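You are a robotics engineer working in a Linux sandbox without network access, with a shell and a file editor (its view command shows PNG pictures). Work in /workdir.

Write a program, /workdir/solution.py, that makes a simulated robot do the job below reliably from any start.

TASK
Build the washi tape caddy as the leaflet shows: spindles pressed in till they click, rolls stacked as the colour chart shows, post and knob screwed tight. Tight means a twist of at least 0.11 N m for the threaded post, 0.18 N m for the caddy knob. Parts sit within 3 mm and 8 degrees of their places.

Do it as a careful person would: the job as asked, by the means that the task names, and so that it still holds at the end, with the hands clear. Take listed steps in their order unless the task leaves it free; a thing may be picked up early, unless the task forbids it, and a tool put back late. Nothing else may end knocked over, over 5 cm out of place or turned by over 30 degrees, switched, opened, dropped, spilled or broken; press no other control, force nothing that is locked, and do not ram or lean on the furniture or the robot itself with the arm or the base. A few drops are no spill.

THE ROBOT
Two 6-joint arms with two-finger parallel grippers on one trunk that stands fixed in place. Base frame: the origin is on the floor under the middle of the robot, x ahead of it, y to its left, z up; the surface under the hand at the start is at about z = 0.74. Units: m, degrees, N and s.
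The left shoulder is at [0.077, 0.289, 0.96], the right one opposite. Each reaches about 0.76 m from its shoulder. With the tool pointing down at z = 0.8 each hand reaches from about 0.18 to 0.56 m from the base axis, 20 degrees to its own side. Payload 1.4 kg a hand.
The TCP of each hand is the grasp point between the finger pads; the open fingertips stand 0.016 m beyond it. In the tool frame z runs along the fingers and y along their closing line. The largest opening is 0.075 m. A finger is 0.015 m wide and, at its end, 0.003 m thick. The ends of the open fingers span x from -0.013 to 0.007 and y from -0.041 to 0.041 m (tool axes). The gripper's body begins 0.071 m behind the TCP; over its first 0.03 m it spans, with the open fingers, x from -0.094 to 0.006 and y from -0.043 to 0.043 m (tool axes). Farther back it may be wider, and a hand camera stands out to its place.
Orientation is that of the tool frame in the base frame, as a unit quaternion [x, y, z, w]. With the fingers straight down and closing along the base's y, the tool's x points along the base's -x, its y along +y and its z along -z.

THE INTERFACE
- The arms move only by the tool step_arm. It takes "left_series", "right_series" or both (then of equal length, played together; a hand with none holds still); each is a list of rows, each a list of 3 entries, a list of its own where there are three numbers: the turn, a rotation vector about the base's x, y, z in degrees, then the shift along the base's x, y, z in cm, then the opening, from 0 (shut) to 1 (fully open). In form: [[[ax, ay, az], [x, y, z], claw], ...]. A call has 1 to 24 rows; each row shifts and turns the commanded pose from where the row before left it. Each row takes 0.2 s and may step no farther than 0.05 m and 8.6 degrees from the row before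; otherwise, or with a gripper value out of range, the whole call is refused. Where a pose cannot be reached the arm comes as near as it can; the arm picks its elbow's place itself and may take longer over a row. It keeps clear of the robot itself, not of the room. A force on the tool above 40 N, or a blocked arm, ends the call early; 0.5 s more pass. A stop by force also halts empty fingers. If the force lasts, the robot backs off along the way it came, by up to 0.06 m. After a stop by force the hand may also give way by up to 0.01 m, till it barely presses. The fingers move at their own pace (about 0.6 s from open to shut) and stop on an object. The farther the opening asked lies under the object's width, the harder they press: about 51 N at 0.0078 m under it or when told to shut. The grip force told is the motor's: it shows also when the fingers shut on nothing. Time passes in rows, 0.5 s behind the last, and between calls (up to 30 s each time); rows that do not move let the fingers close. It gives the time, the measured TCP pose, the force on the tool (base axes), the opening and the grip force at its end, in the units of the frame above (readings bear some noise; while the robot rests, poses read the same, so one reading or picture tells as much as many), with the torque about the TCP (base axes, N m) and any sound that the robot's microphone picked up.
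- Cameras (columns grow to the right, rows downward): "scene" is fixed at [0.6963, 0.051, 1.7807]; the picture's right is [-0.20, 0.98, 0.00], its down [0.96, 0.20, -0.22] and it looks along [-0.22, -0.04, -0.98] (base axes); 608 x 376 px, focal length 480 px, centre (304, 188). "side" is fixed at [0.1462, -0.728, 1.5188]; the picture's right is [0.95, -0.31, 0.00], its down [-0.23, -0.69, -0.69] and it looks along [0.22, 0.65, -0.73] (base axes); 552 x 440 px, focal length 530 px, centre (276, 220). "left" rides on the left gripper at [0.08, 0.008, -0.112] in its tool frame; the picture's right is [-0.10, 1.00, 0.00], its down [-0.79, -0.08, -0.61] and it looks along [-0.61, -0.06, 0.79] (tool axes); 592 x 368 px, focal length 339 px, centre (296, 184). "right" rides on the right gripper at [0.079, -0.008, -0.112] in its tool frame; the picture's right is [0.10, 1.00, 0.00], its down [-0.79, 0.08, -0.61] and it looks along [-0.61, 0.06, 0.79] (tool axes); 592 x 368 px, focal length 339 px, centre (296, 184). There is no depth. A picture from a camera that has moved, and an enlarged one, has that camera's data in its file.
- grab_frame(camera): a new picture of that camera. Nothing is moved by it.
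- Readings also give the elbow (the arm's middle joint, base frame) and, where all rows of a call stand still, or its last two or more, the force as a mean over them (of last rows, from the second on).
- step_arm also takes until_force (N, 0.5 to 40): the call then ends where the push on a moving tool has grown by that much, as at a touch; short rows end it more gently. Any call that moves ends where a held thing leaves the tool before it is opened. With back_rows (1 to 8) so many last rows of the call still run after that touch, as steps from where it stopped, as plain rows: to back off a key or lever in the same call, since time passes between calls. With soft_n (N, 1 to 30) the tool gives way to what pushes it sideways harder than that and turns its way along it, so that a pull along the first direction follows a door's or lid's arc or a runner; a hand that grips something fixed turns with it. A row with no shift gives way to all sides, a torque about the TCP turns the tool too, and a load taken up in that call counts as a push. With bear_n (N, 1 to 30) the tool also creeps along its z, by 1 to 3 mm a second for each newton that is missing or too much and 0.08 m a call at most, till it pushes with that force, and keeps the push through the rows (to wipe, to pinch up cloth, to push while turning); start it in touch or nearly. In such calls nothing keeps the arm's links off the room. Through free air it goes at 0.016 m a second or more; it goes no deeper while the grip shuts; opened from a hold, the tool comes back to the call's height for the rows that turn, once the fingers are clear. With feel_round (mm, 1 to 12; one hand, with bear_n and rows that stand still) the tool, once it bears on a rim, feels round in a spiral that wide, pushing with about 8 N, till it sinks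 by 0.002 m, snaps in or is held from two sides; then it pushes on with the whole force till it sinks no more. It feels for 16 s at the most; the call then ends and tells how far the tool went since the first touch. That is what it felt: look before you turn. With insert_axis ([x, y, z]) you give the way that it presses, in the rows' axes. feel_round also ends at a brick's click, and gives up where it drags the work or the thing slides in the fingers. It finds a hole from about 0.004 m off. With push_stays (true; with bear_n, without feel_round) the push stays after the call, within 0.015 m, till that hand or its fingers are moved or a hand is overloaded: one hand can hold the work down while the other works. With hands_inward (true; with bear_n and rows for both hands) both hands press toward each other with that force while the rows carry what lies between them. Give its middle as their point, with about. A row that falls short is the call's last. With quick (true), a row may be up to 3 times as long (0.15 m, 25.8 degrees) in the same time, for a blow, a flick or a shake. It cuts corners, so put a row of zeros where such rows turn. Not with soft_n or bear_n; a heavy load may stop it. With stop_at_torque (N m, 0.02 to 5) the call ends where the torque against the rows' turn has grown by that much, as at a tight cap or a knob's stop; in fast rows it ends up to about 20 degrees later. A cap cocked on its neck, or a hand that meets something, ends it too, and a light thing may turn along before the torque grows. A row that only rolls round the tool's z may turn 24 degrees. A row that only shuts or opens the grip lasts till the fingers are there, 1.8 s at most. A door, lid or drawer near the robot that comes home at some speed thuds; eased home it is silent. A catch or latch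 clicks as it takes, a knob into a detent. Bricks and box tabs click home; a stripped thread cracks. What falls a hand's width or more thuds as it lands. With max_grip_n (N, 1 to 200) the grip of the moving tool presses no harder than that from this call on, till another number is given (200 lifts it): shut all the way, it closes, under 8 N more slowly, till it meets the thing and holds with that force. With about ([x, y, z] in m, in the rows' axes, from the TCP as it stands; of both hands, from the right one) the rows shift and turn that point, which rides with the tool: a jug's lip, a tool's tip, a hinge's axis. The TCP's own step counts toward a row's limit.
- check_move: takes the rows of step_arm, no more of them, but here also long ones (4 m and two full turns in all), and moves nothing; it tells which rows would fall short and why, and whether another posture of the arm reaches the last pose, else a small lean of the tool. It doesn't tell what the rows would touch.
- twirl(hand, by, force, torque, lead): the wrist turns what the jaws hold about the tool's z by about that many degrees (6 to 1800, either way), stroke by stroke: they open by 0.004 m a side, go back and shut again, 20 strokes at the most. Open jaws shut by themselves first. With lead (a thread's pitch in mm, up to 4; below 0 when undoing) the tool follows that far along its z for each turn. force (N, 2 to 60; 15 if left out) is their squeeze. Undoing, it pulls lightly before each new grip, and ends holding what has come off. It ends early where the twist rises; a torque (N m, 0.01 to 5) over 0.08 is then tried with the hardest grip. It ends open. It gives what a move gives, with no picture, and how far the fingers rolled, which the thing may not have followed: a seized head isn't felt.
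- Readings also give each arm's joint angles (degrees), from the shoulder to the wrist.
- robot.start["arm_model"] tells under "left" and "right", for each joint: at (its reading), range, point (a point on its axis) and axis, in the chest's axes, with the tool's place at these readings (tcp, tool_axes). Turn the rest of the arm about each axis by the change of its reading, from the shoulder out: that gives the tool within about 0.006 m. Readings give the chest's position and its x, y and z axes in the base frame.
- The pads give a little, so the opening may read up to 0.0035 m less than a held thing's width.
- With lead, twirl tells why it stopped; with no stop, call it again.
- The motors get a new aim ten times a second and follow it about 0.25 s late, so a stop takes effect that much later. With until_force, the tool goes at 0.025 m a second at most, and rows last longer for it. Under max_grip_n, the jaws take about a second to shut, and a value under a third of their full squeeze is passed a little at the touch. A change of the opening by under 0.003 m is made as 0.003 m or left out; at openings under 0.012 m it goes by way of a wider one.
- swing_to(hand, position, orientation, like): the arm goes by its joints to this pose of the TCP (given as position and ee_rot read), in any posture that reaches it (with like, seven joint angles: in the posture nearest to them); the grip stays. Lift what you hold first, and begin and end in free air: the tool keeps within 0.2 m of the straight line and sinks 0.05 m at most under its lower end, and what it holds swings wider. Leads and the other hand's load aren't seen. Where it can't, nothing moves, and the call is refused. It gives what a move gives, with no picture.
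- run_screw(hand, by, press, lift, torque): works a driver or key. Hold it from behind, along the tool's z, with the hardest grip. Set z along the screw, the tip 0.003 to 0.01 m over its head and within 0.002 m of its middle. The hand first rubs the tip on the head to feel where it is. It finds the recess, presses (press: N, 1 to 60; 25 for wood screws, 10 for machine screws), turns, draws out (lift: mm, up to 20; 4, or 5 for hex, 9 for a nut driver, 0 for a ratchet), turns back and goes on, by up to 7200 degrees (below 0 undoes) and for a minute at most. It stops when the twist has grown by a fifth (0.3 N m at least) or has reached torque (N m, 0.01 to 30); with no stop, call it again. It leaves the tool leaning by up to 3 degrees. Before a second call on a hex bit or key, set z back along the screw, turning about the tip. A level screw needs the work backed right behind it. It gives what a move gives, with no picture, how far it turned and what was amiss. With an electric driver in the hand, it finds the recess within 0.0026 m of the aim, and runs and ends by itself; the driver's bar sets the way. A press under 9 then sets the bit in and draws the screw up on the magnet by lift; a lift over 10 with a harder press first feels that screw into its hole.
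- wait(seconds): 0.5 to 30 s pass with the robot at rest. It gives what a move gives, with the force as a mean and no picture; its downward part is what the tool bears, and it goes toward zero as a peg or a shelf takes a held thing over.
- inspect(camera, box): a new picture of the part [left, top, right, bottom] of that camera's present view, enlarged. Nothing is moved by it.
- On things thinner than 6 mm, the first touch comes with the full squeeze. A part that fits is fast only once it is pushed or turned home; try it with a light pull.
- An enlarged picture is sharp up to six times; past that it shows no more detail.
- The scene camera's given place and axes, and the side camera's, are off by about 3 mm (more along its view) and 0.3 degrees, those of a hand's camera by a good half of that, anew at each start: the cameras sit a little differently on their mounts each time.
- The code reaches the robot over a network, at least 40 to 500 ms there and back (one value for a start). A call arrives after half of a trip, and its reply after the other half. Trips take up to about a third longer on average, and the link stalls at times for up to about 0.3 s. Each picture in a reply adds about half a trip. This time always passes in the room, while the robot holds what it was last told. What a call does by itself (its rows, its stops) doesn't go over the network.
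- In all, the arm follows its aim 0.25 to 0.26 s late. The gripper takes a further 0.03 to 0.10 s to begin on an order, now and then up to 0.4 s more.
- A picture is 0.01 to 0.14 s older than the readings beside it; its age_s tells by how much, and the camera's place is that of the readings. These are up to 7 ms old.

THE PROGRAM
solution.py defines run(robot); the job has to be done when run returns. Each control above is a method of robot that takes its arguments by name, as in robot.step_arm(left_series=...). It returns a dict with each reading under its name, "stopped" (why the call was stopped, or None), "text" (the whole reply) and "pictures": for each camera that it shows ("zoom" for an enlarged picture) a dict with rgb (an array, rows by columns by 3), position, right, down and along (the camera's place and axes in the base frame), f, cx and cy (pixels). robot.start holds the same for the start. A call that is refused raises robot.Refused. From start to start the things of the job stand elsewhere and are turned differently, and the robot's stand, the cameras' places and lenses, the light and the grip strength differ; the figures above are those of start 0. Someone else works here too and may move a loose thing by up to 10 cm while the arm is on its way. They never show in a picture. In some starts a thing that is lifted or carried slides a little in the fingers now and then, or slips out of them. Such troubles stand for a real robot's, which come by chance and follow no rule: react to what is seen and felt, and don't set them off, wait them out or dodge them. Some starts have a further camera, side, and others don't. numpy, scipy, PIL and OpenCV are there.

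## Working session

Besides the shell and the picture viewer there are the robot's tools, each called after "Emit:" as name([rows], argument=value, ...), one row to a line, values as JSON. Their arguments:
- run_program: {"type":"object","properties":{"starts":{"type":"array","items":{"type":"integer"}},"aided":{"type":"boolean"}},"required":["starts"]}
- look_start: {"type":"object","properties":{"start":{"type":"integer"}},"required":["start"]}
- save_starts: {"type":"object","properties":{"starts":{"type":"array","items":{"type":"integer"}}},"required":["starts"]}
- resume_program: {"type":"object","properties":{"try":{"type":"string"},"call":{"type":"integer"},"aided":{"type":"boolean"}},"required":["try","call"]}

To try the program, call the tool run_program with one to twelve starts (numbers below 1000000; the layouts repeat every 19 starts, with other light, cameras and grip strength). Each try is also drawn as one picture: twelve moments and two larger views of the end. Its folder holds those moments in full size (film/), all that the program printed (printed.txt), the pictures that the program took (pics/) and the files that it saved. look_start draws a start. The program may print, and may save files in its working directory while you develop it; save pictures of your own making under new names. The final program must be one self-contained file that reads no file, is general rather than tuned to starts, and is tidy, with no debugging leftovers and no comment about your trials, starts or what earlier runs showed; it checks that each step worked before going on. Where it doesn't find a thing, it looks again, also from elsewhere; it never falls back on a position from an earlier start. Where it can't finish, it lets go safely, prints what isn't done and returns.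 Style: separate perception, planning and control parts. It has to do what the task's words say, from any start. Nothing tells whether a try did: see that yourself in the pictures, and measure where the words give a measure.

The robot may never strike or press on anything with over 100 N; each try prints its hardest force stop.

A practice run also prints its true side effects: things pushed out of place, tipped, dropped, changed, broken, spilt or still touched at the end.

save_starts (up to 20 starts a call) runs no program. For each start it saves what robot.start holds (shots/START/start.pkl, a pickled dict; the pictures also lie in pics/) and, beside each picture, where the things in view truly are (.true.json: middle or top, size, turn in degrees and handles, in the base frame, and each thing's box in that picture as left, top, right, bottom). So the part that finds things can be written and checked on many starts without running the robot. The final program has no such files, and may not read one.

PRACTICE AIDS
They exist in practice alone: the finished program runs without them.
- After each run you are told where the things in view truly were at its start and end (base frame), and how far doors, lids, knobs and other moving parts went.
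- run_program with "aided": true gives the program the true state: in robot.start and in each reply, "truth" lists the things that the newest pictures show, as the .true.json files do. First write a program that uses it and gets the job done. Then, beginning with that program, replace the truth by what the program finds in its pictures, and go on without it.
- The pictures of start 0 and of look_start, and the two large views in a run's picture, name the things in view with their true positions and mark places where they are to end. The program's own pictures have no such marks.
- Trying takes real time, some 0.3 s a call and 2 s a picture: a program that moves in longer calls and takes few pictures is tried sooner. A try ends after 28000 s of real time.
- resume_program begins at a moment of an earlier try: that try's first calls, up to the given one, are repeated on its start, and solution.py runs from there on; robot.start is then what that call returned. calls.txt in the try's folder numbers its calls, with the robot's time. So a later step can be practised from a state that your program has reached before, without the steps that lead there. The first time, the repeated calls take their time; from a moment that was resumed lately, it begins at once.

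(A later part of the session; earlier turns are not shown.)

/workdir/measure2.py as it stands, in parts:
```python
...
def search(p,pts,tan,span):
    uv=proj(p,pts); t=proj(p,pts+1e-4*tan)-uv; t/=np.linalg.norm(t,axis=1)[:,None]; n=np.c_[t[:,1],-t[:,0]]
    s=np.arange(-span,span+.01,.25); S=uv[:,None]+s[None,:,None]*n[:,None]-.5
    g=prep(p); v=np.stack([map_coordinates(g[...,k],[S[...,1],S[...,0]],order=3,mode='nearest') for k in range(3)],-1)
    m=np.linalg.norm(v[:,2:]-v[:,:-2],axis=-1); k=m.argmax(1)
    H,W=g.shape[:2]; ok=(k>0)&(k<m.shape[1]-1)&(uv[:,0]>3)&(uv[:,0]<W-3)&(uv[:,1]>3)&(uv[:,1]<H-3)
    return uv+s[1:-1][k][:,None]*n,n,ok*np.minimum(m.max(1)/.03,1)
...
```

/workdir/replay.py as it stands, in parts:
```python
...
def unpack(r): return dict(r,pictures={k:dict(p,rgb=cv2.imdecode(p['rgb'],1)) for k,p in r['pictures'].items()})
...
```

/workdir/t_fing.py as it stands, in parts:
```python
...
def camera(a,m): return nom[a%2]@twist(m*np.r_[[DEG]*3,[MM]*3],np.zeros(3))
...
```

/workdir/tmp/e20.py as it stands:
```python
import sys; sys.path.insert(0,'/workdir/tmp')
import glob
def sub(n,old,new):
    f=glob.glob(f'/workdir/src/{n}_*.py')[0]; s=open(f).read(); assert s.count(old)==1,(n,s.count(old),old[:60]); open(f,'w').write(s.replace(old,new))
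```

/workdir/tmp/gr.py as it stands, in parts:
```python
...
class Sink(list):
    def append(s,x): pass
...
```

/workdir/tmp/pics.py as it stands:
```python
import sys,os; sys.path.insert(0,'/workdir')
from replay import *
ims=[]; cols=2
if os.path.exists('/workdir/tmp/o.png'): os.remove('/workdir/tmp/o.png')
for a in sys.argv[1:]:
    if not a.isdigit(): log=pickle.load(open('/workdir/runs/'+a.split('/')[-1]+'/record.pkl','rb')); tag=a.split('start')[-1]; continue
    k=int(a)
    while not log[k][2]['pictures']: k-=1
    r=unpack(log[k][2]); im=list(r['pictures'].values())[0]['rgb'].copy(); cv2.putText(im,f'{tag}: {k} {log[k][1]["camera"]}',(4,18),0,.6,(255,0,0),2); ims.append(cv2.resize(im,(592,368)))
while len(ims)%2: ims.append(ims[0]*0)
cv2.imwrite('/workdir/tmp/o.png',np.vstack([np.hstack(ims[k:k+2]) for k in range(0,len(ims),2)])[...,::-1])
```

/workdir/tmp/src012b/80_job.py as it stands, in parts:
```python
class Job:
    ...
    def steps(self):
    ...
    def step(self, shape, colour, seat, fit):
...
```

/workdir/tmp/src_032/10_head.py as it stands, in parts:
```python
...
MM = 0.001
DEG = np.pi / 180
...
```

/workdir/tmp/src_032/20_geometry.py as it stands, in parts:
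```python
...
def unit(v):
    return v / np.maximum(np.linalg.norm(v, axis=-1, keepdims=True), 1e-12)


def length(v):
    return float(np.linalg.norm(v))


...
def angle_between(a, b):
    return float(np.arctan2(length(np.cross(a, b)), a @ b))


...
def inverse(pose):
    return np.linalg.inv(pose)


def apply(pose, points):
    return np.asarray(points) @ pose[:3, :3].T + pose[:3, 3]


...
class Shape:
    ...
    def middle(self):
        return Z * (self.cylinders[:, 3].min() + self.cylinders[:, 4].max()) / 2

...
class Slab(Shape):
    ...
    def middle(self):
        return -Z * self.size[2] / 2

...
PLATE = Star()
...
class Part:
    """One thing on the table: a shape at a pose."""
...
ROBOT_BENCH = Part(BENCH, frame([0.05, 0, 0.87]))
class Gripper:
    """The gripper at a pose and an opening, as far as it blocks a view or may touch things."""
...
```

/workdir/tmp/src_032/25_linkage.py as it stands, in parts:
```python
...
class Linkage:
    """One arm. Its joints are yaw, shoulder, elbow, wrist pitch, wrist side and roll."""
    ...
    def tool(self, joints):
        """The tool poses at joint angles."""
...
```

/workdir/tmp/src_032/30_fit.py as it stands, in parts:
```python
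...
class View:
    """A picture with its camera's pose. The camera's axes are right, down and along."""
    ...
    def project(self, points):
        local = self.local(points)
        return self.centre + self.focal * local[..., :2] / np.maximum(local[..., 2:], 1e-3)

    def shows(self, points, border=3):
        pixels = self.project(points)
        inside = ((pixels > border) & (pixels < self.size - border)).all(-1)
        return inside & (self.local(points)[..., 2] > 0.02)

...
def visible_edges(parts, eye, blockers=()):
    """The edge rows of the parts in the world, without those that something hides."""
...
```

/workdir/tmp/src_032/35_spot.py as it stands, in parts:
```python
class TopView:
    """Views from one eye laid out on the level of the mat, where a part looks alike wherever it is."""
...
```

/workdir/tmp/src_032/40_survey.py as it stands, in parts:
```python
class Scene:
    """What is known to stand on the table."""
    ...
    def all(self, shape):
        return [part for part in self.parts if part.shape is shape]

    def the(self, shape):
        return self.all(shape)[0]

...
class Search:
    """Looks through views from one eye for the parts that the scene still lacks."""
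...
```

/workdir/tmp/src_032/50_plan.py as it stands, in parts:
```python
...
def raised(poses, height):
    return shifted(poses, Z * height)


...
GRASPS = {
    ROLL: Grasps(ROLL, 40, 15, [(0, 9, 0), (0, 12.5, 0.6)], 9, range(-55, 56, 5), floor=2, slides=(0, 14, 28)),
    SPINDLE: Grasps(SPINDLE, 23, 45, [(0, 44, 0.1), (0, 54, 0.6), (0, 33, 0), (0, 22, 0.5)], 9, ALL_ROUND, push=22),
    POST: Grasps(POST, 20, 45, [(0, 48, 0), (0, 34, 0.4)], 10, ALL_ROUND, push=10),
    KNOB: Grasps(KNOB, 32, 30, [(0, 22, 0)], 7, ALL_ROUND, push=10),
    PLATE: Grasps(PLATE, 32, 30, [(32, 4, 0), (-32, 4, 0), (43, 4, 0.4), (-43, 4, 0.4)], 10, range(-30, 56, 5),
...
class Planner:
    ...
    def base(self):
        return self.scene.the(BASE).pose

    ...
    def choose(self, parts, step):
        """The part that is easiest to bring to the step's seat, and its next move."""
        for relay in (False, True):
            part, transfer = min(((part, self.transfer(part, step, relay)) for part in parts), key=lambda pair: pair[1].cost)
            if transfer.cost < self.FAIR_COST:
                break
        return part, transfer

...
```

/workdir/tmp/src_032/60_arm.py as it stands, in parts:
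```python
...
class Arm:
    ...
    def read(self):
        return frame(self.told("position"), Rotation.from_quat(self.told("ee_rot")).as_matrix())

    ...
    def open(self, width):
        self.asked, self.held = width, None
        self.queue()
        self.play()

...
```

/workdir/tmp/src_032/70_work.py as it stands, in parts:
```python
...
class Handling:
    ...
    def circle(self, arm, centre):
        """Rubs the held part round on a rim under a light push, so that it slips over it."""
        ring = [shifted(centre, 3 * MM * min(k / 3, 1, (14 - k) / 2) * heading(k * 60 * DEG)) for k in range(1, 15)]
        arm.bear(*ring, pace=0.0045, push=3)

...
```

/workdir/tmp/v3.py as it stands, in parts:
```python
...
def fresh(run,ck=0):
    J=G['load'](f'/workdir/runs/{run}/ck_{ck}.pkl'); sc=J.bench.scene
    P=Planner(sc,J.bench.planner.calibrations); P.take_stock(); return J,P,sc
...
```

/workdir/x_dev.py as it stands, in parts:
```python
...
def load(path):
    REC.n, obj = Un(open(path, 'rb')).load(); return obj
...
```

```bash
cd /workdir; sed -n '20,45p' runs/032_start88/notes.txt | cut -c1-170; python tmp/pics.py 032_start88 50 103; cp tmp/o.png tmp/o1.png; python tmp/ov.py 032_start92 16 465 468 471 514 517 526 2>&1 | tail -8; grep -B2 -A3 ASIDE runs/032_*/notes.txt | cut -c1-190
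```

```text
[98]   anchor right sup=0.72/239 d=[-0.05 -0.05  0.73  1.85  2.46  1.63] sd=[0.09 0.09 0.26 0.28 0.5  0.26]
[98]   seated sup=0.13/399 d=[-0.   -0.04 -0.01 -0.16  0.07 -1.45] sd=[0.24 0.23 0.25 0.17 0.22 0.23] [-0.14  0.07  3.3 ]
[106] pick post right 0.4309 sup=0.77/164 d=[-0.42 -0.13 -0.    2.56 -1.2   0.53] sd=[0.12 0.36 0.5  0.39 0.09 0.24]
[109] shut 0.0186 42.3 [-0.09 -0.17 -0.26  0.39 -0.29 -0.32]
[111]   anchor left sup=0.84/223 d=[-0.04 -0.12  0.09  1.81 -1.5  -0.8 ] sd=[0.07 0.06 0.14 0.12 0.38 0.18]
[111] place 0.07093 lean 35
[113]   follow sup=0.79/223 d=[ 0.01  0.   -0.42  0.01 -0.14 -0.03] sd=[0.02 0.02 0.22 0.08 0.16 0.05]
[114]   anchor right sup=0.74/127 d=[-0.15  0.11  0.94  1.49  0.89  0.6 ] sd=[0.12 0.13 0.19 0.17 0.15 0.16]
[114]   held sup=0.66/242 d=[-0.46  1.21 -0.11 -2.23 -1.31  1.4 ] sd=[0.27 0.3  0.99 0.24 0.23 0.17] near 7.992 7.941 
[114] align [  0.27  -0.91   0.64   5.55   3.29 -20.  ]
[116]   follow sup=0.80/217 d=[ 0.01  0.    0.67 -0.04  0.2  -0.03] sd=[0.02 0.02 0.2  0.07 0.15 0.05]
[117]   anchor right sup=0.75/131 d=[-0.12  0.03 -0.57 -0.38  0.08  0.34] sd=[0.11 0.11 0.2  0.14 0.13 0.11]
[117]   held sup=0.68/239 d=[ 0.15 -0.12 -0.07 -0.15 -0.1  -0.07] sd=[0.25 0.28 0.5  0.22 0.2  0.16] wide 8.132 8.229 
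[119]   follow sup=0.78/206 d=[ 0.   -0.01 -0.39 -0.74 -1.    0.01] sd=[0.02 0.02 0.17 0.07 0.15 0.05]
[120]   anchor right sup=0.78/126 d=[-0.02 -0.39  0.45  0.26  0.95  0.15] sd=[0.11 0.11 0.21 0.13 0.14 0.09]
[120]   held sup=0.64/238 d=[ 0.26  0.   -0.24 -0.35 -0.32 -0.02] sd=[0.28 0.3  0.96 0.28 0.22 0.17] near 7.497 7.495 
[120] peck 0 before [ 0.    0.02  0.19 -0.79  0.5   0.92] after [ 0.    0.    0.   -0.32 -0.07 -6.02] aside [0. 0.] [-1.2, -1.7, 2.1]
[122] turned 71.54 of 80 False [ 0.2   0.69  0.3  -1.8  -0.9  -4.06] 0.0189 [-5.2, -6.1, 10.6] [0.21, -0.17, 0.04]
[124]   follow sup=0.83/205 d=[ 0.01  0.01  0.19 -0.13  1.09 -0.04] sd=[0.02 0.02 0.17 0.07 0.15 0.05]
[124]   seated sup=0.71/128 d=[-0.    0.09  0.   -0.12 -0.06 -0.62] sd=[0.22 0.14 0.25 0.09 0.24 0.12] [-0.19 -0.06  4.13]
[127] turned 103.8 of 108 False [-0.24 -0.19 -0.02  1.23 -1.7  -4.2 ] 0.0189 [-4.1, -4.8, 7.2] [0.06, -0.21, 0.08]
[129]   follow sup=0.79/208 d=[ 0.01  0.01 -0.11 -0.64  0.66 -0.04] sd=[0.02 0.02 0.18 0.07 0.15 0.05]
[129]   seated sup=0.69/104 d=[-0.02 -0.04 -0.   -0.17 -0.08 -1.19] sd=[0.24 0.15 0.25 0.09 0.24 0.13] [-0.14 -0.09  3.56]
[132] turned 103.9 of 108 False [ 0.1   0.44 -0.13 -0.24 -1.39 -5.5 ] 0.0186 [-3.1, -5.0, 7.6] [0.04, -0.23, 0.03]
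[134]   follow sup=0.81/207 d=[ 0.01  0.01 -0.65 -1.9   0.28 -0.04] sd=[0.02 0.02 0.18 0.07 0.15 0.05]
[134]   seated sup=0.76/102 d=[-0.01 -0.11  0.   -0.11 -0.09 -1.42] sd=[0.24 0.14 0.25 0.09 0.24 0.14] [-0.03 -0.09  3.33]
468 pads in part [34.86  0.15  4.95] axis in tool [-0.47  0.01 -0.88] axis [0.06 0.01 1.  ]
471 pads in part [36.3   0.21  4.11] axis in tool [-0.54  0.01 -0.84] axis [0.06 0.01 1.  ]
plate: the plate does not go on
514 pads in part [31.92 -0.23 10.62] axis in tool [-0.43  0.01 -0.9 ] axis [-0.01 -0.01  1.  ]
517 pads in part [34.66 -0.06  8.76] axis in tool [-0.45 -0.   -0.89] axis [ 0.02 -0.    1.  ]
526 pads in part [36.73 -0.07  7.49] axis in tool [-0.46 -0.   -0.89] axis [ 0.   -0.02  1.  ]
plate: the plate is not seen in the hand
end of record
runs/032_start87/notes.txt-[238] pick spindle left 12.16 sup=0.97/94 d=[ 0.01  0.26 -0.22 -1.82  6.29  1.59] sd=[0.5  0.16 0.12 0.44 0.05 0.22]
runs/032_start87/notes.txt-[238]   reversed 7.687 against 8.244
runs/032_start87/notes.txt:[239]   ASIDE [ -0.57 -10.99   0.  ] [-0.33 -1.14 -0.18  3.17 -1.55  6.53] [-4.7, 2.6, 4.5]
runs/032_start87/notes.txt-[244] shut 0.0218 40.6 [-0.28  0.88  0.09 -2.54 -0.13 -2.06]
runs/032_start87/notes.txt-[245] set down spindle [ 0.37 -0.06  0.76] 2.313 0 0
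runs/032_start87/notes.txt-[254] pick spindle right 2.149 sup=0.72/180 d=[-0.06 -0.03  0.5  -1.74  2.35 -0.26] sd=[0.44 0.48 0.13 0.06 0.07 0.33]
--
runs/032_start93/notes.txt-[197] pick spindle left 9.255 sup=0.86/159 d=[-0.01 -0.03  0.42 -1.84  2.96  2.41] sd=[0.49 0.22 0.08 0.37 0.1  0.18]
runs/032_start93/notes.txt-[197]   reversed 7.355 against 9.352
runs/032_start93/notes.txt:[198]   ASIDE [ 2.35 10.75 -0.  ] [-0.77  0.02 -0.67 -0.27 -2.17  6.34] [-12.3, 2.3, 19.1]
runs/032_start93/notes.txt-[203] shut 0.0215 40.7 [ 0.12 -0.03  0.09 -0.03  0.65  0.35]
runs/032_start93/notes.txt-[205]   follow sup=0.77/636 d=[ 0.    0.    0.46 -0.08 -0.73 -0.01] sd=[0.02 0.02 0.19 0.1  0.17 0.05]
runs/032_start93/notes.txt-[205] place 1.767 lean 45
```

View /workdir/tmp/o1.png

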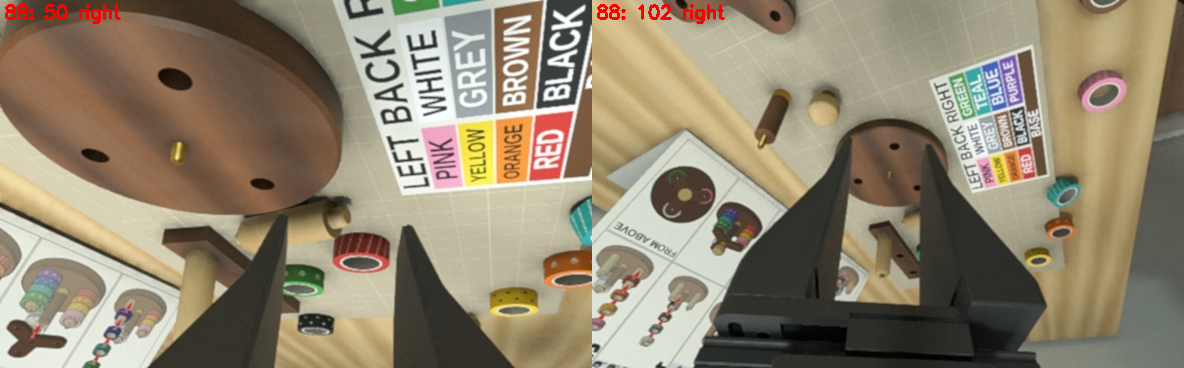

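View /workdir/tmp/o.png

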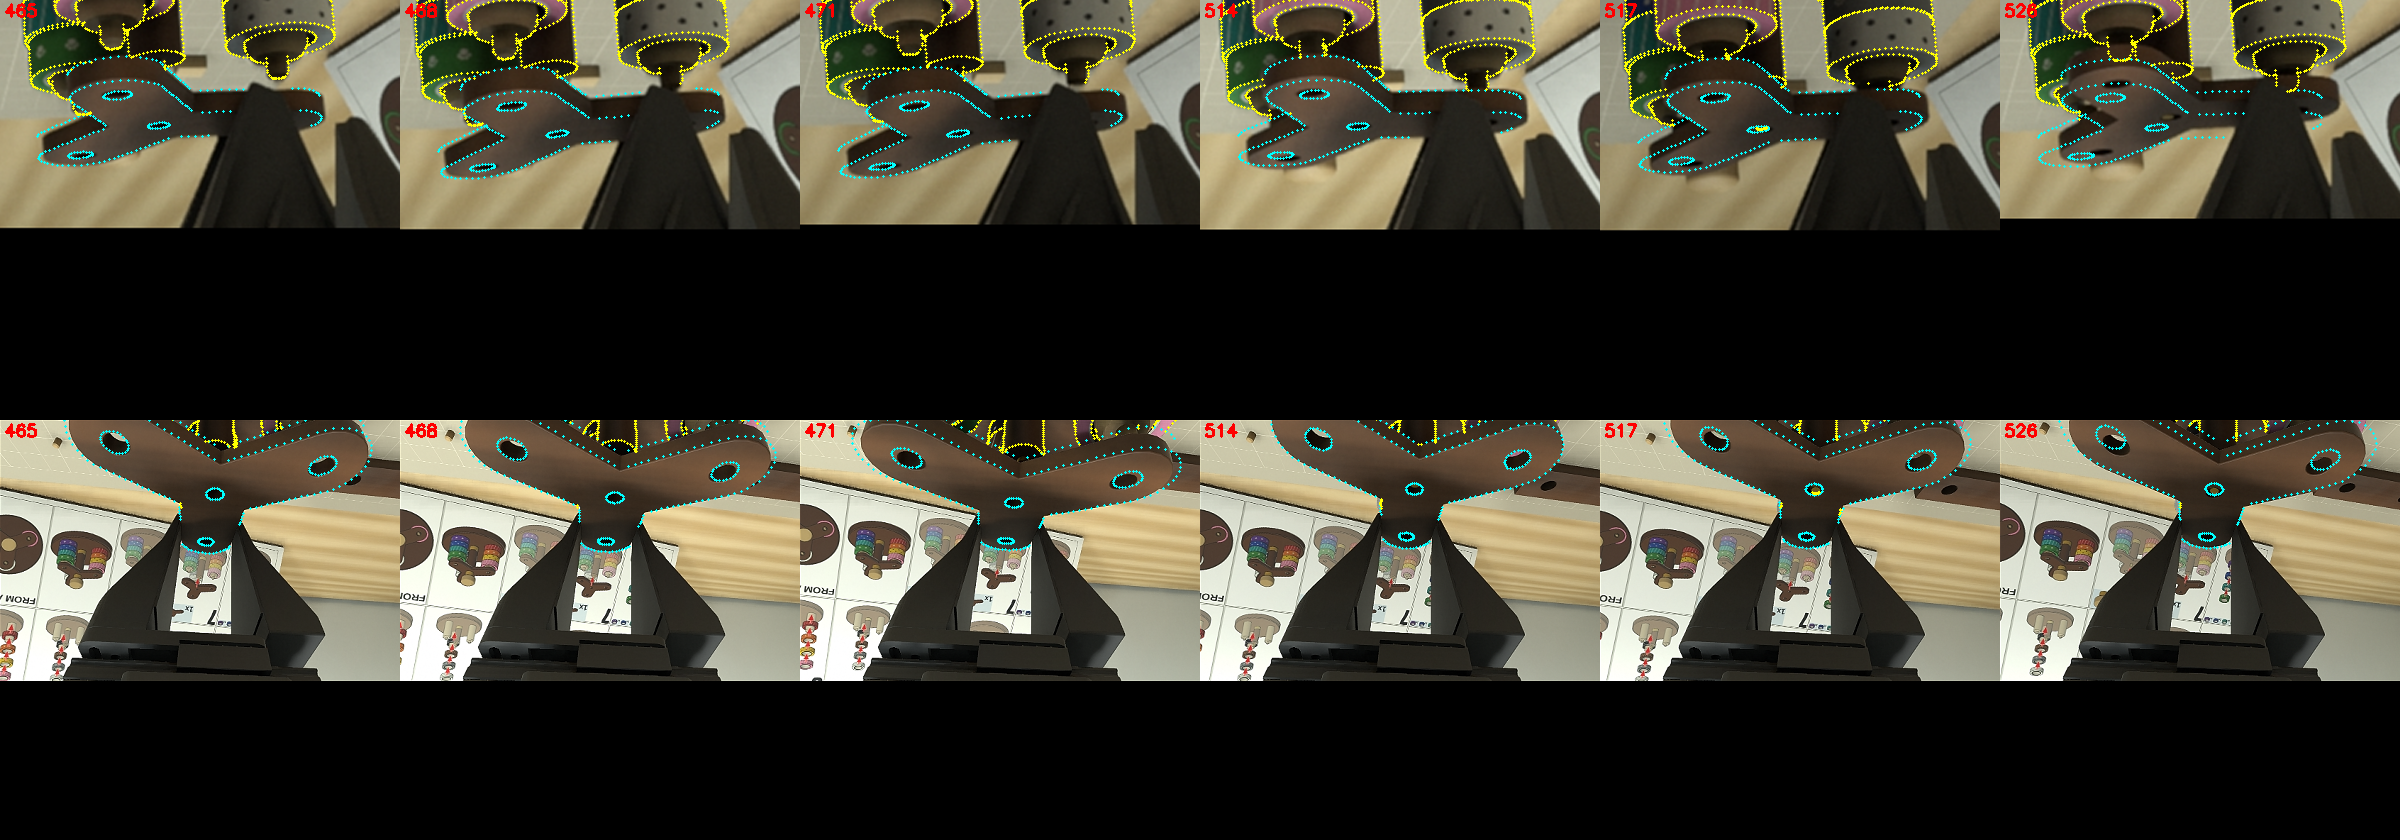

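```bash
cd /workdir; cat > tmp/pl.py <<'E'
import glob,re,numpy as np
rows=[]
for f in sorted(glob.glob('runs/01[8]_*/notes.txt')+glob.glob('runs/02[1359]_*/notes.txt')+glob.glob('runs/03[2-9]_*/notes.txt')):
    T=open(f).read()
    for seg in re.split(r'\] STEP ',T)[1:]:
        if not seg.startswith('plate'): continue
        m=re.search(r'place ([\d.e-]+) lean ([\d.e-]+)',seg)
        if not m: continue
        s=seg[m.end():]
        own=[int(x) for x in re.findall(r'anchor \w+ sup=[\d.]+/(\d+)',s)]
        hand=re.findall(r'anchor (\w+)',s)
        mis=re.search(r'MISHAP (.*)',s)
        rows.append((round(float(m.group(2))),int(np.median(own)) if own else 0,hand[0] if hand else '',s.count('peck'),s.count('align'),f.split('/')[1],int(f.split('start')[1].split('/')[0])%19,mis.group(1)[:40] if mis else ''))
for r in sorted(rows,key=lambda r:r[1]): print(*r)
E
python tmp/pl.py; cat tmp/lv3.py; cat src/35_spot.py
```

```text
25 0  0 0 025_start71 14 the plate has slipped out
25 52 right 4 1 032_start92 16 the plate is not seen in the hand
25 73 right 3 1 021_start48 10 
25 74 right 2 1 018_start51 13 
25 75 right 3 1 032_start92 16 the plate does not go on
30 78 left 11 1 018_start43 5 the plate does not go on
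25 86 right 2 1 029_start85 9 
20 87 right 2 1 032_start113 18 
25 93 right 2 1 018_start52 14 
25 96 right 2 1 021_start66 9 
20 97 right 3 1 021_start75 18 the plate is not seen to be home
20 97 right 2 1 025_start73 16 
20 108 right 4 1 018_start56 18 
25 111 right 3 1 032_start86 10 
25 119 right 4 1 018_start35 16 
25 122 right 2 1 018_start47 9 
20 126 right 2 1 021_start70 13 
30 130 right 2 1 032_start89 13 
25 146 right 3 1 025_start71 14 
25 160 right 2 1 032_start90 14 
30 162 right 2 1 023_start60 3 
30 168 right 4 1 025_start60 3 
30 189 right 4 1 029_start79 3 
35 201 right 2 1 029_start80 4 
35 221 right 2 1 023_start58 1 
35 221 right 2 1 029_start81 5 
30 230 right 2 1 021_start41 3 
35 235 right 2 1 021_start42 4 
35 237 right 2 1 018_start38 0 
35 239 right 2 1 029_start76 0 
35 244 right 2 1 032_start96 1 
35 245 right 2 1 029_start77 1 
35 250 right 3 1 018_start31 12 
35 256 right 2 1 032_start95 0 
35 257 right 2 1 029_start82 6 
35 261 right 2 1 032_start88 12 
35 270 right 2 1 025_start68 11 
35 278 right 2 1 032_start87 11 
40 295 right 2 1 023_start57 0 
30 308 right 3 1 021_start44 6 the plate does not go on
40 308 right 2 1 021_start55 17 
35 310 right 3 1 021_start39 1 
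40 338 left 2 1 018_start53 15 
35 370 right 5 1 021_start49 11 
40 413 right 3 1 029_start74 17 
45 516 right 3 1 018_start46 8 
55 534 right 2 1 021_start59 2 
0 577 left 2 1 018_start43 5 
0 580 right 2 1 032_start92 16 
55 611 right 3 0 032_start97 2 
0 636 right 2 1 025_start94 18 
50 752 right 2 1 029_start78 2 
55 787 right 2 1 023_start61 4 
50 788 left 2 0 021_start62 5 
50 788 left 2 1 025_start72 15 
45 789 right 2 0 018_start40 2 
50 792 left 2 1 021_start44 6 
50 808 right 2 1 032_start93 17 
50 809 right 2 1 023_start64 7 
50 810 right 6 1 023_start63 6 
50 813 right 2 1 029_start83 7 
50 826 right 2 1 018_start45 7 
50 831 right 2 1 025_start64 7 
50 847 right 2 1 029_start84 8 
55 881 right 2 1 032_start91 15 
from lv import *
for f in sorted(glob.glob('/workdir/tmp/fv_*.pkl'))[int(sys.argv[1])::2]:
    n=f.split('_')[-1][:-4]; pics=pickle.load(open(f,'rb'))
    truth={t['name'].split()[0]:t for t in json.load(open(f'/workdir/shots/{n}/pics/000_scene.true.json'))['things'] if 'roll' in t['name']}
    views=[View(p) for p in pics]; sc=Scene(); S=Search(sc,views,[ROBOT_BENCH]); t=time.process_time(); S.run(Search.USUAL); t=time.process_time()-t
    off=np.median([p.middle-truth[p.colour]['centre'] for p in sc.all(ROLL) if p.colour in truth],axis=0)
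    line=f'{n} ({int(n)%19}) {t:.0f}s lacking {[(s.name,c) for s,c in Search.lacking(sc,Search.USUAL).items()]}'
    for c,T in truth.items():
        p=[p for p in sc.all(ROLL) if p.colour==c]
        if not p: line+=f' [{c} missing, tilt {T.get("tilt")}]'; continue
        p=p[0]; tilt=angle_between(p.axis,Z)/DEG; e=(p.middle-T['centre']-off)/MM
        if T.get('tilt',0)>1 or tilt>2 or abs(e).max()>3: line+=f' [{c} tilt {T.get("tilt")}/{tilt:.0f} e {e.round(0).tolist()} sup {fit_edges([p],views,p.middle,rest_doubt(p,1),MM,sc.screens(p)).support:.2f}]'
    print(line,flush=True)
class TopView:
    """Views from one eye laid out on the level of the mat, where a part looks alike wherever it is."""

    LEVEL = TABLE_HEIGHT + MAT_HEIGHT

    def __init__(self, views, region, cell, border):
        self.eye, self.onto_level, self.cell = views[0].eye, views[0].onto_level, cell
        self.low, self.high = np.array(region)
        self.origin = self.low - border
        axes = [np.arange(start, end, cell) for start, end in zip(self.origin, self.high + border)]
        grid = np.stack(np.meshgrid(*axes, [self.LEVEL], indexing="ij"), -1)[:, :, 0].astype(np.float32)
        self.grid, self.hues = grid, np.zeros(grid.shape[:2] + (2,), np.float32)
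        self.field, self.shown = np.zeros(grid.shape[:2], np.complex64), np.zeros(grid.shape[:2], bool)
        for view in views:
            shown = view.shows(grid, 0)
            if shown.any():
                cut = tuple(slice(index.min(), index.max() + 1) for index in np.nonzero(shown))
                scale = view.focal / np.median(view.local(grid[shown])[:, 2])
                tones = view.tones(view.project(grid[cut]), max(0.5 * cell * scale, 0.6))
                tones = cv2.GaussianBlur(tones, (0, 0), 0.8)
                self.field[shown], self.shown[shown] = edge_field(tones, 0.04)[shown[cut]], True
                self.hues[shown] = -np.diff(tones[shown[cut]]) / view.HUE_STRESS

    def blank(self, blockers):
        """Leaves out what lies behind these things."""
        coarse = self.grid[::4, ::4].reshape(-1, 3).astype(float)
        hidden = np.any([blocker.hides(coarse, self.eye) for blocker in blockers], axis=0)
        hidden = cv2.resize(hidden.reshape(self.grid[::4, ::4].shape[:2]).astype(np.uint8), None, fx=4, fy=4)
        self.shown &= hidden[:self.shown.shape[0], :self.shown.shape[1]] == 0
        self.field *= self.shown

    def paleness(self, mat):
        """How much each cell has the hue of pale wood, judged against the hue of the mat."""
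        coarse = (slice(None, None, 4),) * 2
        on_mat = self.shown[coarse] & (mat.gap(self.grid[coarse].reshape(-1, 3)) < MM).reshape(self.shown[coarse].shape)
        neutral = np.median(self.hues[coarse][on_mat if on_mat.sum() > 50 else self.shown[coarse]], axis=0)
        misses = (self.hues - neutral - np.float32([0.10, 0.19])) / np.float32([0.07, 0.15])
        return 1 / (1 + (misses ** 2).sum(2) ** 2)

    def erase(self, parts):
        """Blanks the edges of known parts, so that they are not taken for others."""
        known = np.zeros(self.field.shape, np.uint8)
        for part in parts:
            rows = visible_edges([part], self.eye)
            for stretch in np.linspace(-0.5, 0.5, 5) * part.shape.spacing:
                cells = self.cells(rows[:, :3] + stretch * rows[:, 3:6])
                known[tuple(cells[((cells >= 0) & (cells < known.shape)).all(1)].T)] = 1
        self.field[cv2.dilate(known, np.ones((3, 3), np.uint8)) > 0] = 0

    def cells(self, points):
        return np.round((self.onto_level(points, self.LEVEL)[:, :2] - self.origin) / self.cell).astype(int)

    def matches(self, parts, patch, likeness=None):
        """The likeliest places for parts that are posed over the origin, as (score, part), best first.

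        likeness tells how well each cell's colour suits the parts.
        """
        found = []
        counts = np.maximum(np.round((self.high - self.low) / patch), 1).astype(int)
        size = (self.high - self.low) / counts
        reach = np.ceil(size / self.cell / 2).astype(int) + 1
        for index in np.ndindex(*counts):
            centre = np.round((self.low + size * (np.array(index) + 0.5) - self.origin) / self.cell).astype(int)
            if self.shown[tuple(slice(c - r, c + r) for c, r in zip(centre, reach))].any():
                place = np.r_[self.origin + centre * self.cell, self.LEVEL]
                for part in parts:
                    shift = self.onto_level(place, part.middle[2]) - part.middle
                    found += self.peaks(part.at(shifted(part.pose, shift)), place, reach, likeness)
        return sorted(found, key=lambda match: -match[0])

    def swept(self, layer, points, weights, reach):
        """The weighted sum of a layer under the points, for every shift of them within reach."""
        total = np.zeros(2 * reach + 1, layer.dtype)
        for (row, column), weight in zip(self.cells(points) - reach, weights.astype(layer.dtype)):
            window = layer[row:row + total.shape[0], column:column + total.shape[1]]
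            if window.shape == total.shape:
                total += weight * window
        return total.real / len(points)

    def peaks(self, part, place, reach, likeness):
        rows = thinned(visible_edges([part], self.eye), 90)
        along = unit(self.onto_level(rows[:, :3] + 1e-4 * rows[:, 3:6], self.LEVEL)
                     - self.onto_level(rows[:, :3], self.LEVEL))
        weights = -(along[:, 0] - 1j * along[:, 1]) ** 2
        spots = self.onto_level(rows[:, :3], self.LEVEL)[:, :2]
        spots -= spots.mean(0)
        one_side = spots @ np.linalg.svd(spots, full_matrices=False)[2][1] > 0
        halves = [self.swept(self.field, rows[side, :3], weights[side], reach) for side in (one_side, ~one_side)]
        scores = (halves[0] + halves[1] + 2 * np.minimum(*halves)) / 4
        if likeness is not None:
            face = thinned(part.face, 23)
            scores *= self.swept(likeness, face, np.ones(len(face)), reach)
        tops = np.argwhere((scores == cv2.dilate(scores, np.ones((9, 9)))) & (scores > 0.1))
        found = []
        for top in sorted(tops, key=lambda top: -scores[tuple(top)])[:6]:
            middle = self.onto_level(place + np.r_[(top - reach) * self.cell, 0], part.middle[2])
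            found.append((scores[tuple(top)], part.at(shifted(part.pose, middle - part.middle))))
        return found


def resting_poses(shape, tilt, turns=1, sweep=360, rise=0.0):
    """A shape's poses at a tilt (degrees), on the mat's level, with its middle over the origin."""
    poses = []
    for angle in np.arange(turns) * sweep / turns:
        rotation = turn(Z * angle * DEG) @ turn(Y * tilt * DEG)
        middle, lowest = rotation @ shape.middle, (shape.skin(3 * MM) @ rotation[2]).min()
        poses.append(frame([-middle[0], -middle[1], TopView.LEVEL + rise - lowest], rotation))
    return poses
```

```bash
cd /workdir/tmp; cat > ph.py <<'E'
from v3 import *
import pickle
J,P,sc=fresh('032_start92',16); B=J.bench; step=J.steps[0]; print(step.name)
g=GRASPS[PLATE]; cal=P.calibrations['right']
log=pickle.load(open('/workdir/runs/032_start92/record.pkl','rb')); pic=unpack(log[0][2])['pictures']['right']
for h,c in zip(g.holds,g.costs):
    pose=raised(B.base.pose@step.seat,14*MM); tool=pose@h; v=View(pic,tool@cal.camera); pl=Part(PLATE,pose)
    rows=visible_edges(B.assembly,v.eye,[pl,Gripper(tool,.032)]); n=v.shows(rows[:,:3]).sum()
    r2=visible_edges([pl],v.eye,[Gripper(tool,.032)]); 
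    pad=apply(h,[0,0,.01])
    print('pad',(pad/MM).round(0),'toolz',h[:3,2].round(2),'eye',(apply(inverse(pose),v.eye)/MM).round(0),'cost %.2f'%c,'assembly',n,'plate',v.shows(r2[:,:3]).sum())
E
python ph.py
```

```text
plate
pad [31.  0.  6.] toolz [-0.5   0.   -0.87] eye [ 25.  -7. 148.] cost 0.30 assembly 234 plate 194
pad [31.  0.  6.] toolz [-0.42  0.   -0.91] eye [ 13.  -7. 147.] cost 0.25 assembly 159 plate 161
pad [31.  0.  6.] toolz [-0.34  0.   -0.94] eye [  0.  -7. 144.] cost 0.20 assembly 77 plate 157
pad [31.  0.  5.] toolz [-0.26  0.   -0.97] eye [-12.  -7. 141.] cost 0.15 assembly 49 plate 156
pad [31.  0.  5.] toolz [-0.17  0.   -0.98] eye [-23.  -7. 136.] cost 0.10 assembly 64 plate 164
pad [31.  0.  4.] toolz [-0.09  0.   -1.  ] eye [-35.  -7. 130.] cost 0.05 assembly 65 plate 167
pad [31.  0.  4.] toolz [ 0.  0. -1.] eye [-45.  -7. 124.] cost 0.00 assembly 93 plate 169
pad [31.  0.  4.] toolz [ 0.09  0.   -1.  ] eye [-56.  -7. 117.] cost 0.05 assembly 67 plate 179
pad [31.  0.  4.] toolz [ 0.17  0.   -0.98] eye [-65.  -7. 109.] cost 0.10 assembly 51 plate 187
pad [31.  0.  5.] toolz [ 0.26  0.   -0.97] eye [-74.  -7. 101.] cost 0.15 assembly 47 plate 203
pad [31.  0.  5.] toolz [ 0.34  0.   -0.94] eye [-82.  -7.  92.] cost 0.20 assembly 53 plate 218
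pad [31.  0.  5.] toolz [ 0.42  0.   -0.91] eye [-89.  -7.  82.] cost 0.25 assembly 77 plate 228
pad [31.  0.  5.] toolz [ 0.5   0.   -0.87] eye [-95.  -7.  71.] cost 0.30 assembly 133 plate 246
pad [31.  0.  6.] toolz [ 0.57  0.   -0.82] eye [-100.   -7.   60.] cost 0.35 assembly 222 plate 253
pad [31.  0.  6.] toolz [ 0.64  0.   -0.77] eye [-104.   -7.   48.] cost 0.40 assembly 313 plate 258
pad [31.  0.  6.] toolz [ 0.71  0.   -0.71] eye [-107.   -7.   36.] cost 0.45 assembly 397 plate 258
pad [31.  0.  6.] toolz [ 0.77  0.   -0.64] eye [-110.   -7.   24.] cost 0.50 assembly 511 plate 256
pad [31.  0.  5.] toolz [ 0.82  0.   -0.57] eye [-111.   -7.   12.] cost 0.55 assembly 559 plate 254
pad [33. -0.  6.] toolz [ 0.5  -0.   -0.87] eye [ 39.   7. 148.] cost 0.30 assembly 76 plate 72
pad [33. -0.  6.] toolz [ 0.42 -0.   -0.91] eye [ 51.   7. 147.] cost 0.25 assembly 94 plate 76
pad [33. -0.  6.] toolz [ 0.34 -0.   -0.94] eye [ 64.   7. 144.] cost 0.20 assembly 125 plate 88
pad [33. -0.  5.] toolz [ 0.26 -0.   -0.97] eye [ 76.   7. 141.] cost 0.15 assembly 295 plate 97
pad [33. -0.  5.] toolz [ 0.17 -0.   -0.98] eye [ 87.   7. 136.] cost 0.10 assembly 368 plate 103
pad [33. -0.  4.] toolz [ 0.09 -0.   -1.  ] eye [ 99.   7. 130.] cost 0.05 assembly 462 plate 103
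pad [33. -0.  4.] toolz [-0.  0. -1.] eye [109.   7. 124.] cost 0.00 assembly 536 plate 104
pad [33. -0.  4.] toolz [-0.09  0.   -1.  ] eye [120.   7. 117.] cost 0.05 assembly 588 plate 105
pad [33. -0.  4.] toolz [-0.17  0.   -0.98] eye [129.   7. 109.] cost 0.10 assembly 645 plate 104
pad [33. -0.  5.] toolz [-0.26  0.   -0.97] eye [138.   7. 101.] cost 0.15 assembly 668 plate 105
pad [33. -0.  5.] toolz [-0.34  0.   -0.94] eye [146.   7.  92.] cost 0.20 assembly 695 plate 111
pad [33. -0.  5.] toolz [-0.42  0.   -0.91] eye [153.   7.  82.] cost 0.25 assembly 715 plate 114
pad [33. -0.  5.] toolz [-0.5   0.   -0.87] eye [159.   7.  71.] cost 0.30 assembly 725 plate 125
pad [33. -0.  6.] toolz [-0.57  0.   -0.82] eye [164.   7.  60.] cost 0.35 assembly 754 plate 139
pad [33. -0.  6.] toolz [-0.64  0.   -0.77] eye [168.   7.  48.] cost 0.40 assembly 793 plate 147
pad [33. -0.  6.] toolz [-0.71  0.   -0.71] eye [171.   7.  36.] cost 0.45 assembly 855 plate 167
pad [33. -0.  6.] toolz [-0.77  0.   -0.64] eye [174.   7.  24.] cost 0.50 assembly 911 plate 182
pad [33. -0.  5.] toolz [-0.82  0.   -0.57] eye [175.   7.  12.] cost 0.55 assembly 840 plate 205
pad [42.  0.  6.] toolz [-0.5   0.   -0.87] eye [ 36.  -7. 148.] cost 0.70 assembly 307 plate 154
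pad [42.  0.  6.] toolz [-0.42  0.   -0.91] eye [ 24.  -7. 147.] cost 0.65 assembly 228 plate 147
pad [42.  0.  6.] toolz [-0.34  0.   -0.94] eye [ 11.  -7. 144.] cost 0.60 assembly 174 plate 114
pad [42.  0.  5.] toolz [-0.26  0.   -0.97] eye [ -1.  -7. 141.] cost 0.55 assembly 104 plate 113
pad [42.  0.  5.] toolz [-0.17  0.   -0.98] eye [-12.  -7. 136.] cost 0.50 assembly 90 plate 113
pad [42.  0.  4.] toolz [-0.09  0.   -1.  ] eye [-24.  -7. 130.] cost 0.45 assembly 98 plate 115
pad [42.  0.  4.] toolz [ 0.  0. -1.] eye [-34.  -7. 124.] cost 0.40 assembly 85 plate 120
pad [42.  0.  4.] toolz [ 0.09  0.   -1.  ] eye [-45.  -7. 117.] cost 0.45 assembly 76 plate 125
pad [42.  0.  4.] toolz [ 0.17  0.   -0.98] eye [-54.  -7. 109.] cost 0.50 assembly 47 plate 129
pad [42.  0.  5.] toolz [ 0.26  0.   -0.97] eye [-63.  -7. 101.] cost 0.55 assembly 24 plate 138
pad [42.  0.  5.] toolz [ 0.34  0.   -0.94] eye [-71.  -7.  92.] cost 0.60 assembly 15 plate 159
pad [42.  0.  5.] toolz [ 0.42  0.   -0.91] eye [-78.  -7.  82.] cost 0.65 assembly 19 plate 177
pad [42.  0.  5.] toolz [ 0.5   0.   -0.87] eye [-84.  -7.  71.] cost 0.70 assembly 32 plate 208
pad [42.  0.  6.] toolz [ 0.57  0.   -0.82] eye [-89.  -7.  60.] cost 0.75 assembly 83 plate 229
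pad [42.  0.  6.] toolz [ 0.64  0.   -0.77] eye [-93.  -7.  48.] cost 0.80 assembly 156 plate 250
pad [42.  0.  6.] toolz [ 0.71  0.   -0.71] eye [-96.  -7.  36.] cost 0.85 assembly 272 plate 262
pad [42.  0.  6.] toolz [ 0.77  0.   -0.64] eye [-99.  -7.  24.] cost 0.90 assembly 381 plate 261
pad [42.  0.  5.] toolz [ 0.82  0.   -0.57] eye [-100.   -7.   12.] cost 0.95 assembly 485 plate 261
pad [44. -0.  6.] toolz [ 0.5  -0.   -0.87] eye [ 50.   7. 148.] cost 0.70 assembly 77 plate 64
pad [44. -0.  6.] toolz [ 0.42 -0.   -0.91] eye [ 62.   7. 147.] cost 0.65 assembly 96 plate 71
pad [44. -0.  6.] toolz [ 0.34 -0.   -0.94] eye [ 75.   7. 144.] cost 0.60 assembly 223 plate 77
pad [44. -0.  5.] toolz [ 0.26 -0.   -0.97] eye [ 87.   7. 141.] cost 0.55 assembly 262 plate 79
pad [44. -0.  5.] toolz [ 0.17 -0.   -0.98] eye [ 98.   7. 136.] cost 0.50 assembly 318 plate 83
pad [44. -0.  4.] toolz [ 0.09 -0.   -1.  ] eye [110.   7. 130.] cost 0.45 assembly 374 plate 91
pad [44. -0.  4.] toolz [-0.  0. -1.] eye [120.   7. 124.] cost 0.40 assembly 458 plate 101
pad [44. -0.  4.] toolz [-0.09  0.   -1.  ] eye [131.   7. 117.] cost 0.45 assembly 547 plate 103
pad [44. -0.  4.] toolz [-0.17  0.   -0.98] eye [140.   7. 109.] cost 0.50 assembly 603 plate 105
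pad [44. -0.  5.] toolz [-0.26  0.   -0.97] eye [149.   7. 101.] cost 0.55 assembly 661 plate 107
pad [44. -0.  5.] toolz [-0.34  0.   -0.94] eye [157.   7.  92.] cost 0.60 assembly 717 plate 110
pad [44. -0.  5.] toolz [-0.42  0.   -0.91] eye [164.   7.  82.] cost 0.65 assembly 739 plate 110
pad [44. -0.  5.] toolz [-0.5   0.   -0.87] eye [170.   7.  71.] cost 0.70 assembly 780 plate 117
pad [44. -0.  6.] toolz [-0.57  0.   -0.82] eye [175.   7.  60.] cost 0.75 assembly 807 plate 128
pad [44. -0.  6.] toolz [-0.64  0.   -0.77] eye [179.   7.  48.] cost 0.80 assembly 833 plate 139
pad [44. -0.  6.] toolz [-0.71  0.   -0.71] eye [182.   7.  36.] cost 0.85 assembly 863 plate 150
pad [44. -0.  6.] toolz [-0.77  0.   -0.64] eye [185.   7.  24.] cost 0.90 assembly 938 plate 177
pad [44. -0.  5.] toolz [-0.82  0.   -0.57] eye [186.   7.  12.] cost 0.95 assembly 888 plate 196
```

```bash
cd /workdir/tmp; cat > e24.py <<'E'
from e20 import sub
sub('50','''leans, floor=-100, turns=36, slides=(0,), push=0):''','''leans, floor=-100, turns=36, slides=(0,), push=0, blind=()):''')
sub('50','''        seat by any of the slides, and at its seat the hand must be able to press with push (N).
''','''        seat by any of the slides, and at its seat the hand must be able to press with push (N).
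        At the blind leans, a shape that is held at a positive x hides its seat from the hand's camera.
''')
sub('50','''0.6 * (push > 0 and abs(lean) > 50))''','''0.6 * (push > 0 and abs(lean) > 50) + 1.5 * (x > 0 and lean in blind))''')
sub('50','''                  floor=-2.5, turns=3),''','''                  floor=-2.5, turns=3, blind=range(-25, 31)),''')
E
python e24.py; cat > pp.py <<'E'
from v3 import *
import glob
for run in sorted(glob.glob('/workdir/runs/032_*')+glob.glob('/workdir/runs/029_*')):
    run=run.split('/')[-1]
    try: J,P,sc=fresh(run,16)
    except Exception as e: continue
    step=J.steps[0]; step.shape=PLATE; p=sc.the(PLATE); _,T=P.choose([p],step); h=inverse(p.pose)@T.pick
    eye=(h@Linkage.CAMERA)[:3]; pad=h[:3,3]
    print(run,int(run.split('start')[1])%19,T.hand,'%.2f'%T.cost,'relay' if T.stop is not None else '','lean %.0f'%(angle_between(h[:3,2],-Z)/DEG),'eye along %.0f'%(eye[:2]@unit(pad[:2])/MM),'r %.0f'%(length(apply(h,[0,0,.01])[:2])/MM))
E
python pp.py; cat > sp.py <<'E'
from v3 import *
import pickle
run=sys.argv[1]; shape=globals()[sys.argv[2]]
log=pickle.load(open(f'/workdir/runs/{run}/record.pkl','rb'))
ks=[k for k in range(1,20) if log[k][0]=='inspect' and log[k][1]['camera']=='scene']
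views=[View(list(unpack(log[k][2])['pictures'].values())[0]) for k in ks]
J,P,sc0=fresh(run,0)
sc=Scene(); S=Search(sc,views,[ROBOT_BENCH])
bf=Search.best_fit
def best_fit(s,guesses,reach):
    r=bf(s,guesses,reach)
    if guesses[0].shape is shape: print('  fit',r[1].middle.round(3),'%.2f'%r[0])
    return r
Search.best_fit=best_fit
sp=Search.spot
def spot(s,sh,*a):
    r=sp(s,sh,*a)
    if sh is shape: print([(round(float(m),2),p.middle.round(3).tolist()) for m,p in r])
    return r
Search.spot=spot
m=TopView.matches
def matches(s,parts,*a):
    r=m(s,parts,*a)
    if parts[0].shape is shape: print([(round(float(x),2),p.middle[:2].round(3).tolist()) for x,p in r[:12]])
    return r
TopView.matches=matches
S.run(Search.USUAL)
pts=np.array([p.middle for p in sc.all(shape)]+[eval(a) for a in sys.argv[3:]]); ims=[]
for p in pts:
    v=max(views,key=lambda v:v.shows(p+np.array([[.03,.03,0],[-.03,-.03,0],[.03,-.03,0],[-.03,.03,0]])).sum()); u=v.project(p); s=3
    im=cv2.warpAffine(v.rgb,np.array([[s,0,200-u[0]*s+1],[0,s,200-u[1]*s+1]]),(400,400),flags=cv2.INTER_CUBIC); im2=im.copy()
    for q in sc.all(shape):
        for w in (v.project(visible_edges([q],v.eye)[:,:3])-u)*s+200: cv2.circle(im2,(int(w[0]),int(w[1])),1,(0,255,255),-1)
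    ims+=[im,im2]
cv2.imwrite('o.png',np.hstack(ims)[...,::-1])
E
python sp.py 032_start88 POST "[.61,-.205,.79]"
```

```text
029_start74 17 right 1.32  lean 40 eye along -108 r 31
029_start76 0 right 1.56  lean 35 eye along -104 r 31
029_start77 1 right 1.15  lean 35 eye along -104 r 31
029_start78 2 right 3.55  lean 50 eye along -114 r 31
029_start79 3 right 1.29  lean 35 eye along -104 r 31
029_start80 4 right 1.16  lean 35 eye along -104 r 31
029_start81 5 right 1.17  lean 35 eye along -104 r 31
029_start82 6 right 1.23  lean 35 eye along -104 r 31
029_start83 7 right 2.16  lean 50 eye along 178 r 33
029_start84 8 right 2.11  lean 50 eye along 178 r 33
029_start85 9 right 1.16  lean 35 eye along -104 r 31
032_start113 18 right 1.34  lean 35 eye along -104 r 31
032_start86 10 right 0.94  lean 35 eye along -104 r 31
032_start87 11 right 1.33  lean 35 eye along -104 r 31
032_start88 12 right 1.22  lean 35 eye along -104 r 31
032_start89 13 right 1.10  lean 35 eye along -104 r 31
032_start90 14 right 1.16  lean 35 eye along -104 r 31
032_start91 15 right 1.74  lean 55 eye along 178 r 33
032_start92 16 right 1.04  lean 35 eye along -104 r 31
032_start93 17 right 1.49  lean 50 eye along 178 r 33
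032_start95 0 right 1.11  lean 35 eye along -104 r 31
032_start96 1 right 1.21  lean 35 eye along -104 r 31
032_start97 2 right 12.39  lean 55 eye along -114 r 31
[(0.64, [0.563, -0.193]), (0.55, [0.563, -0.19]), (0.52, [0.428, -0.101]), (0.48, [0.428, -0.094]), (0.47, [0.444, -0.104]), (0.46, [0.445, -0.122]), (0.45, [0.602, -0.209]), (0.42, [0.445, -0.114]), (0.41, [0.412, -0.111]), (0.36, [0.419, -0.13]), (0.35, [0.459, -0.076]), (0.34, [0.446, -0.032])]
  fit [ 0.56 -0.19  0.79] 0.38
  fit [ 0.43 -0.1   0.79] 0.38
  fit [ 0.44 -0.1   0.79] 0.48
  fit [ 0.44 -0.12  0.79] 0.60
[(0.53, [0.443, -0.124, 0.789])]
```

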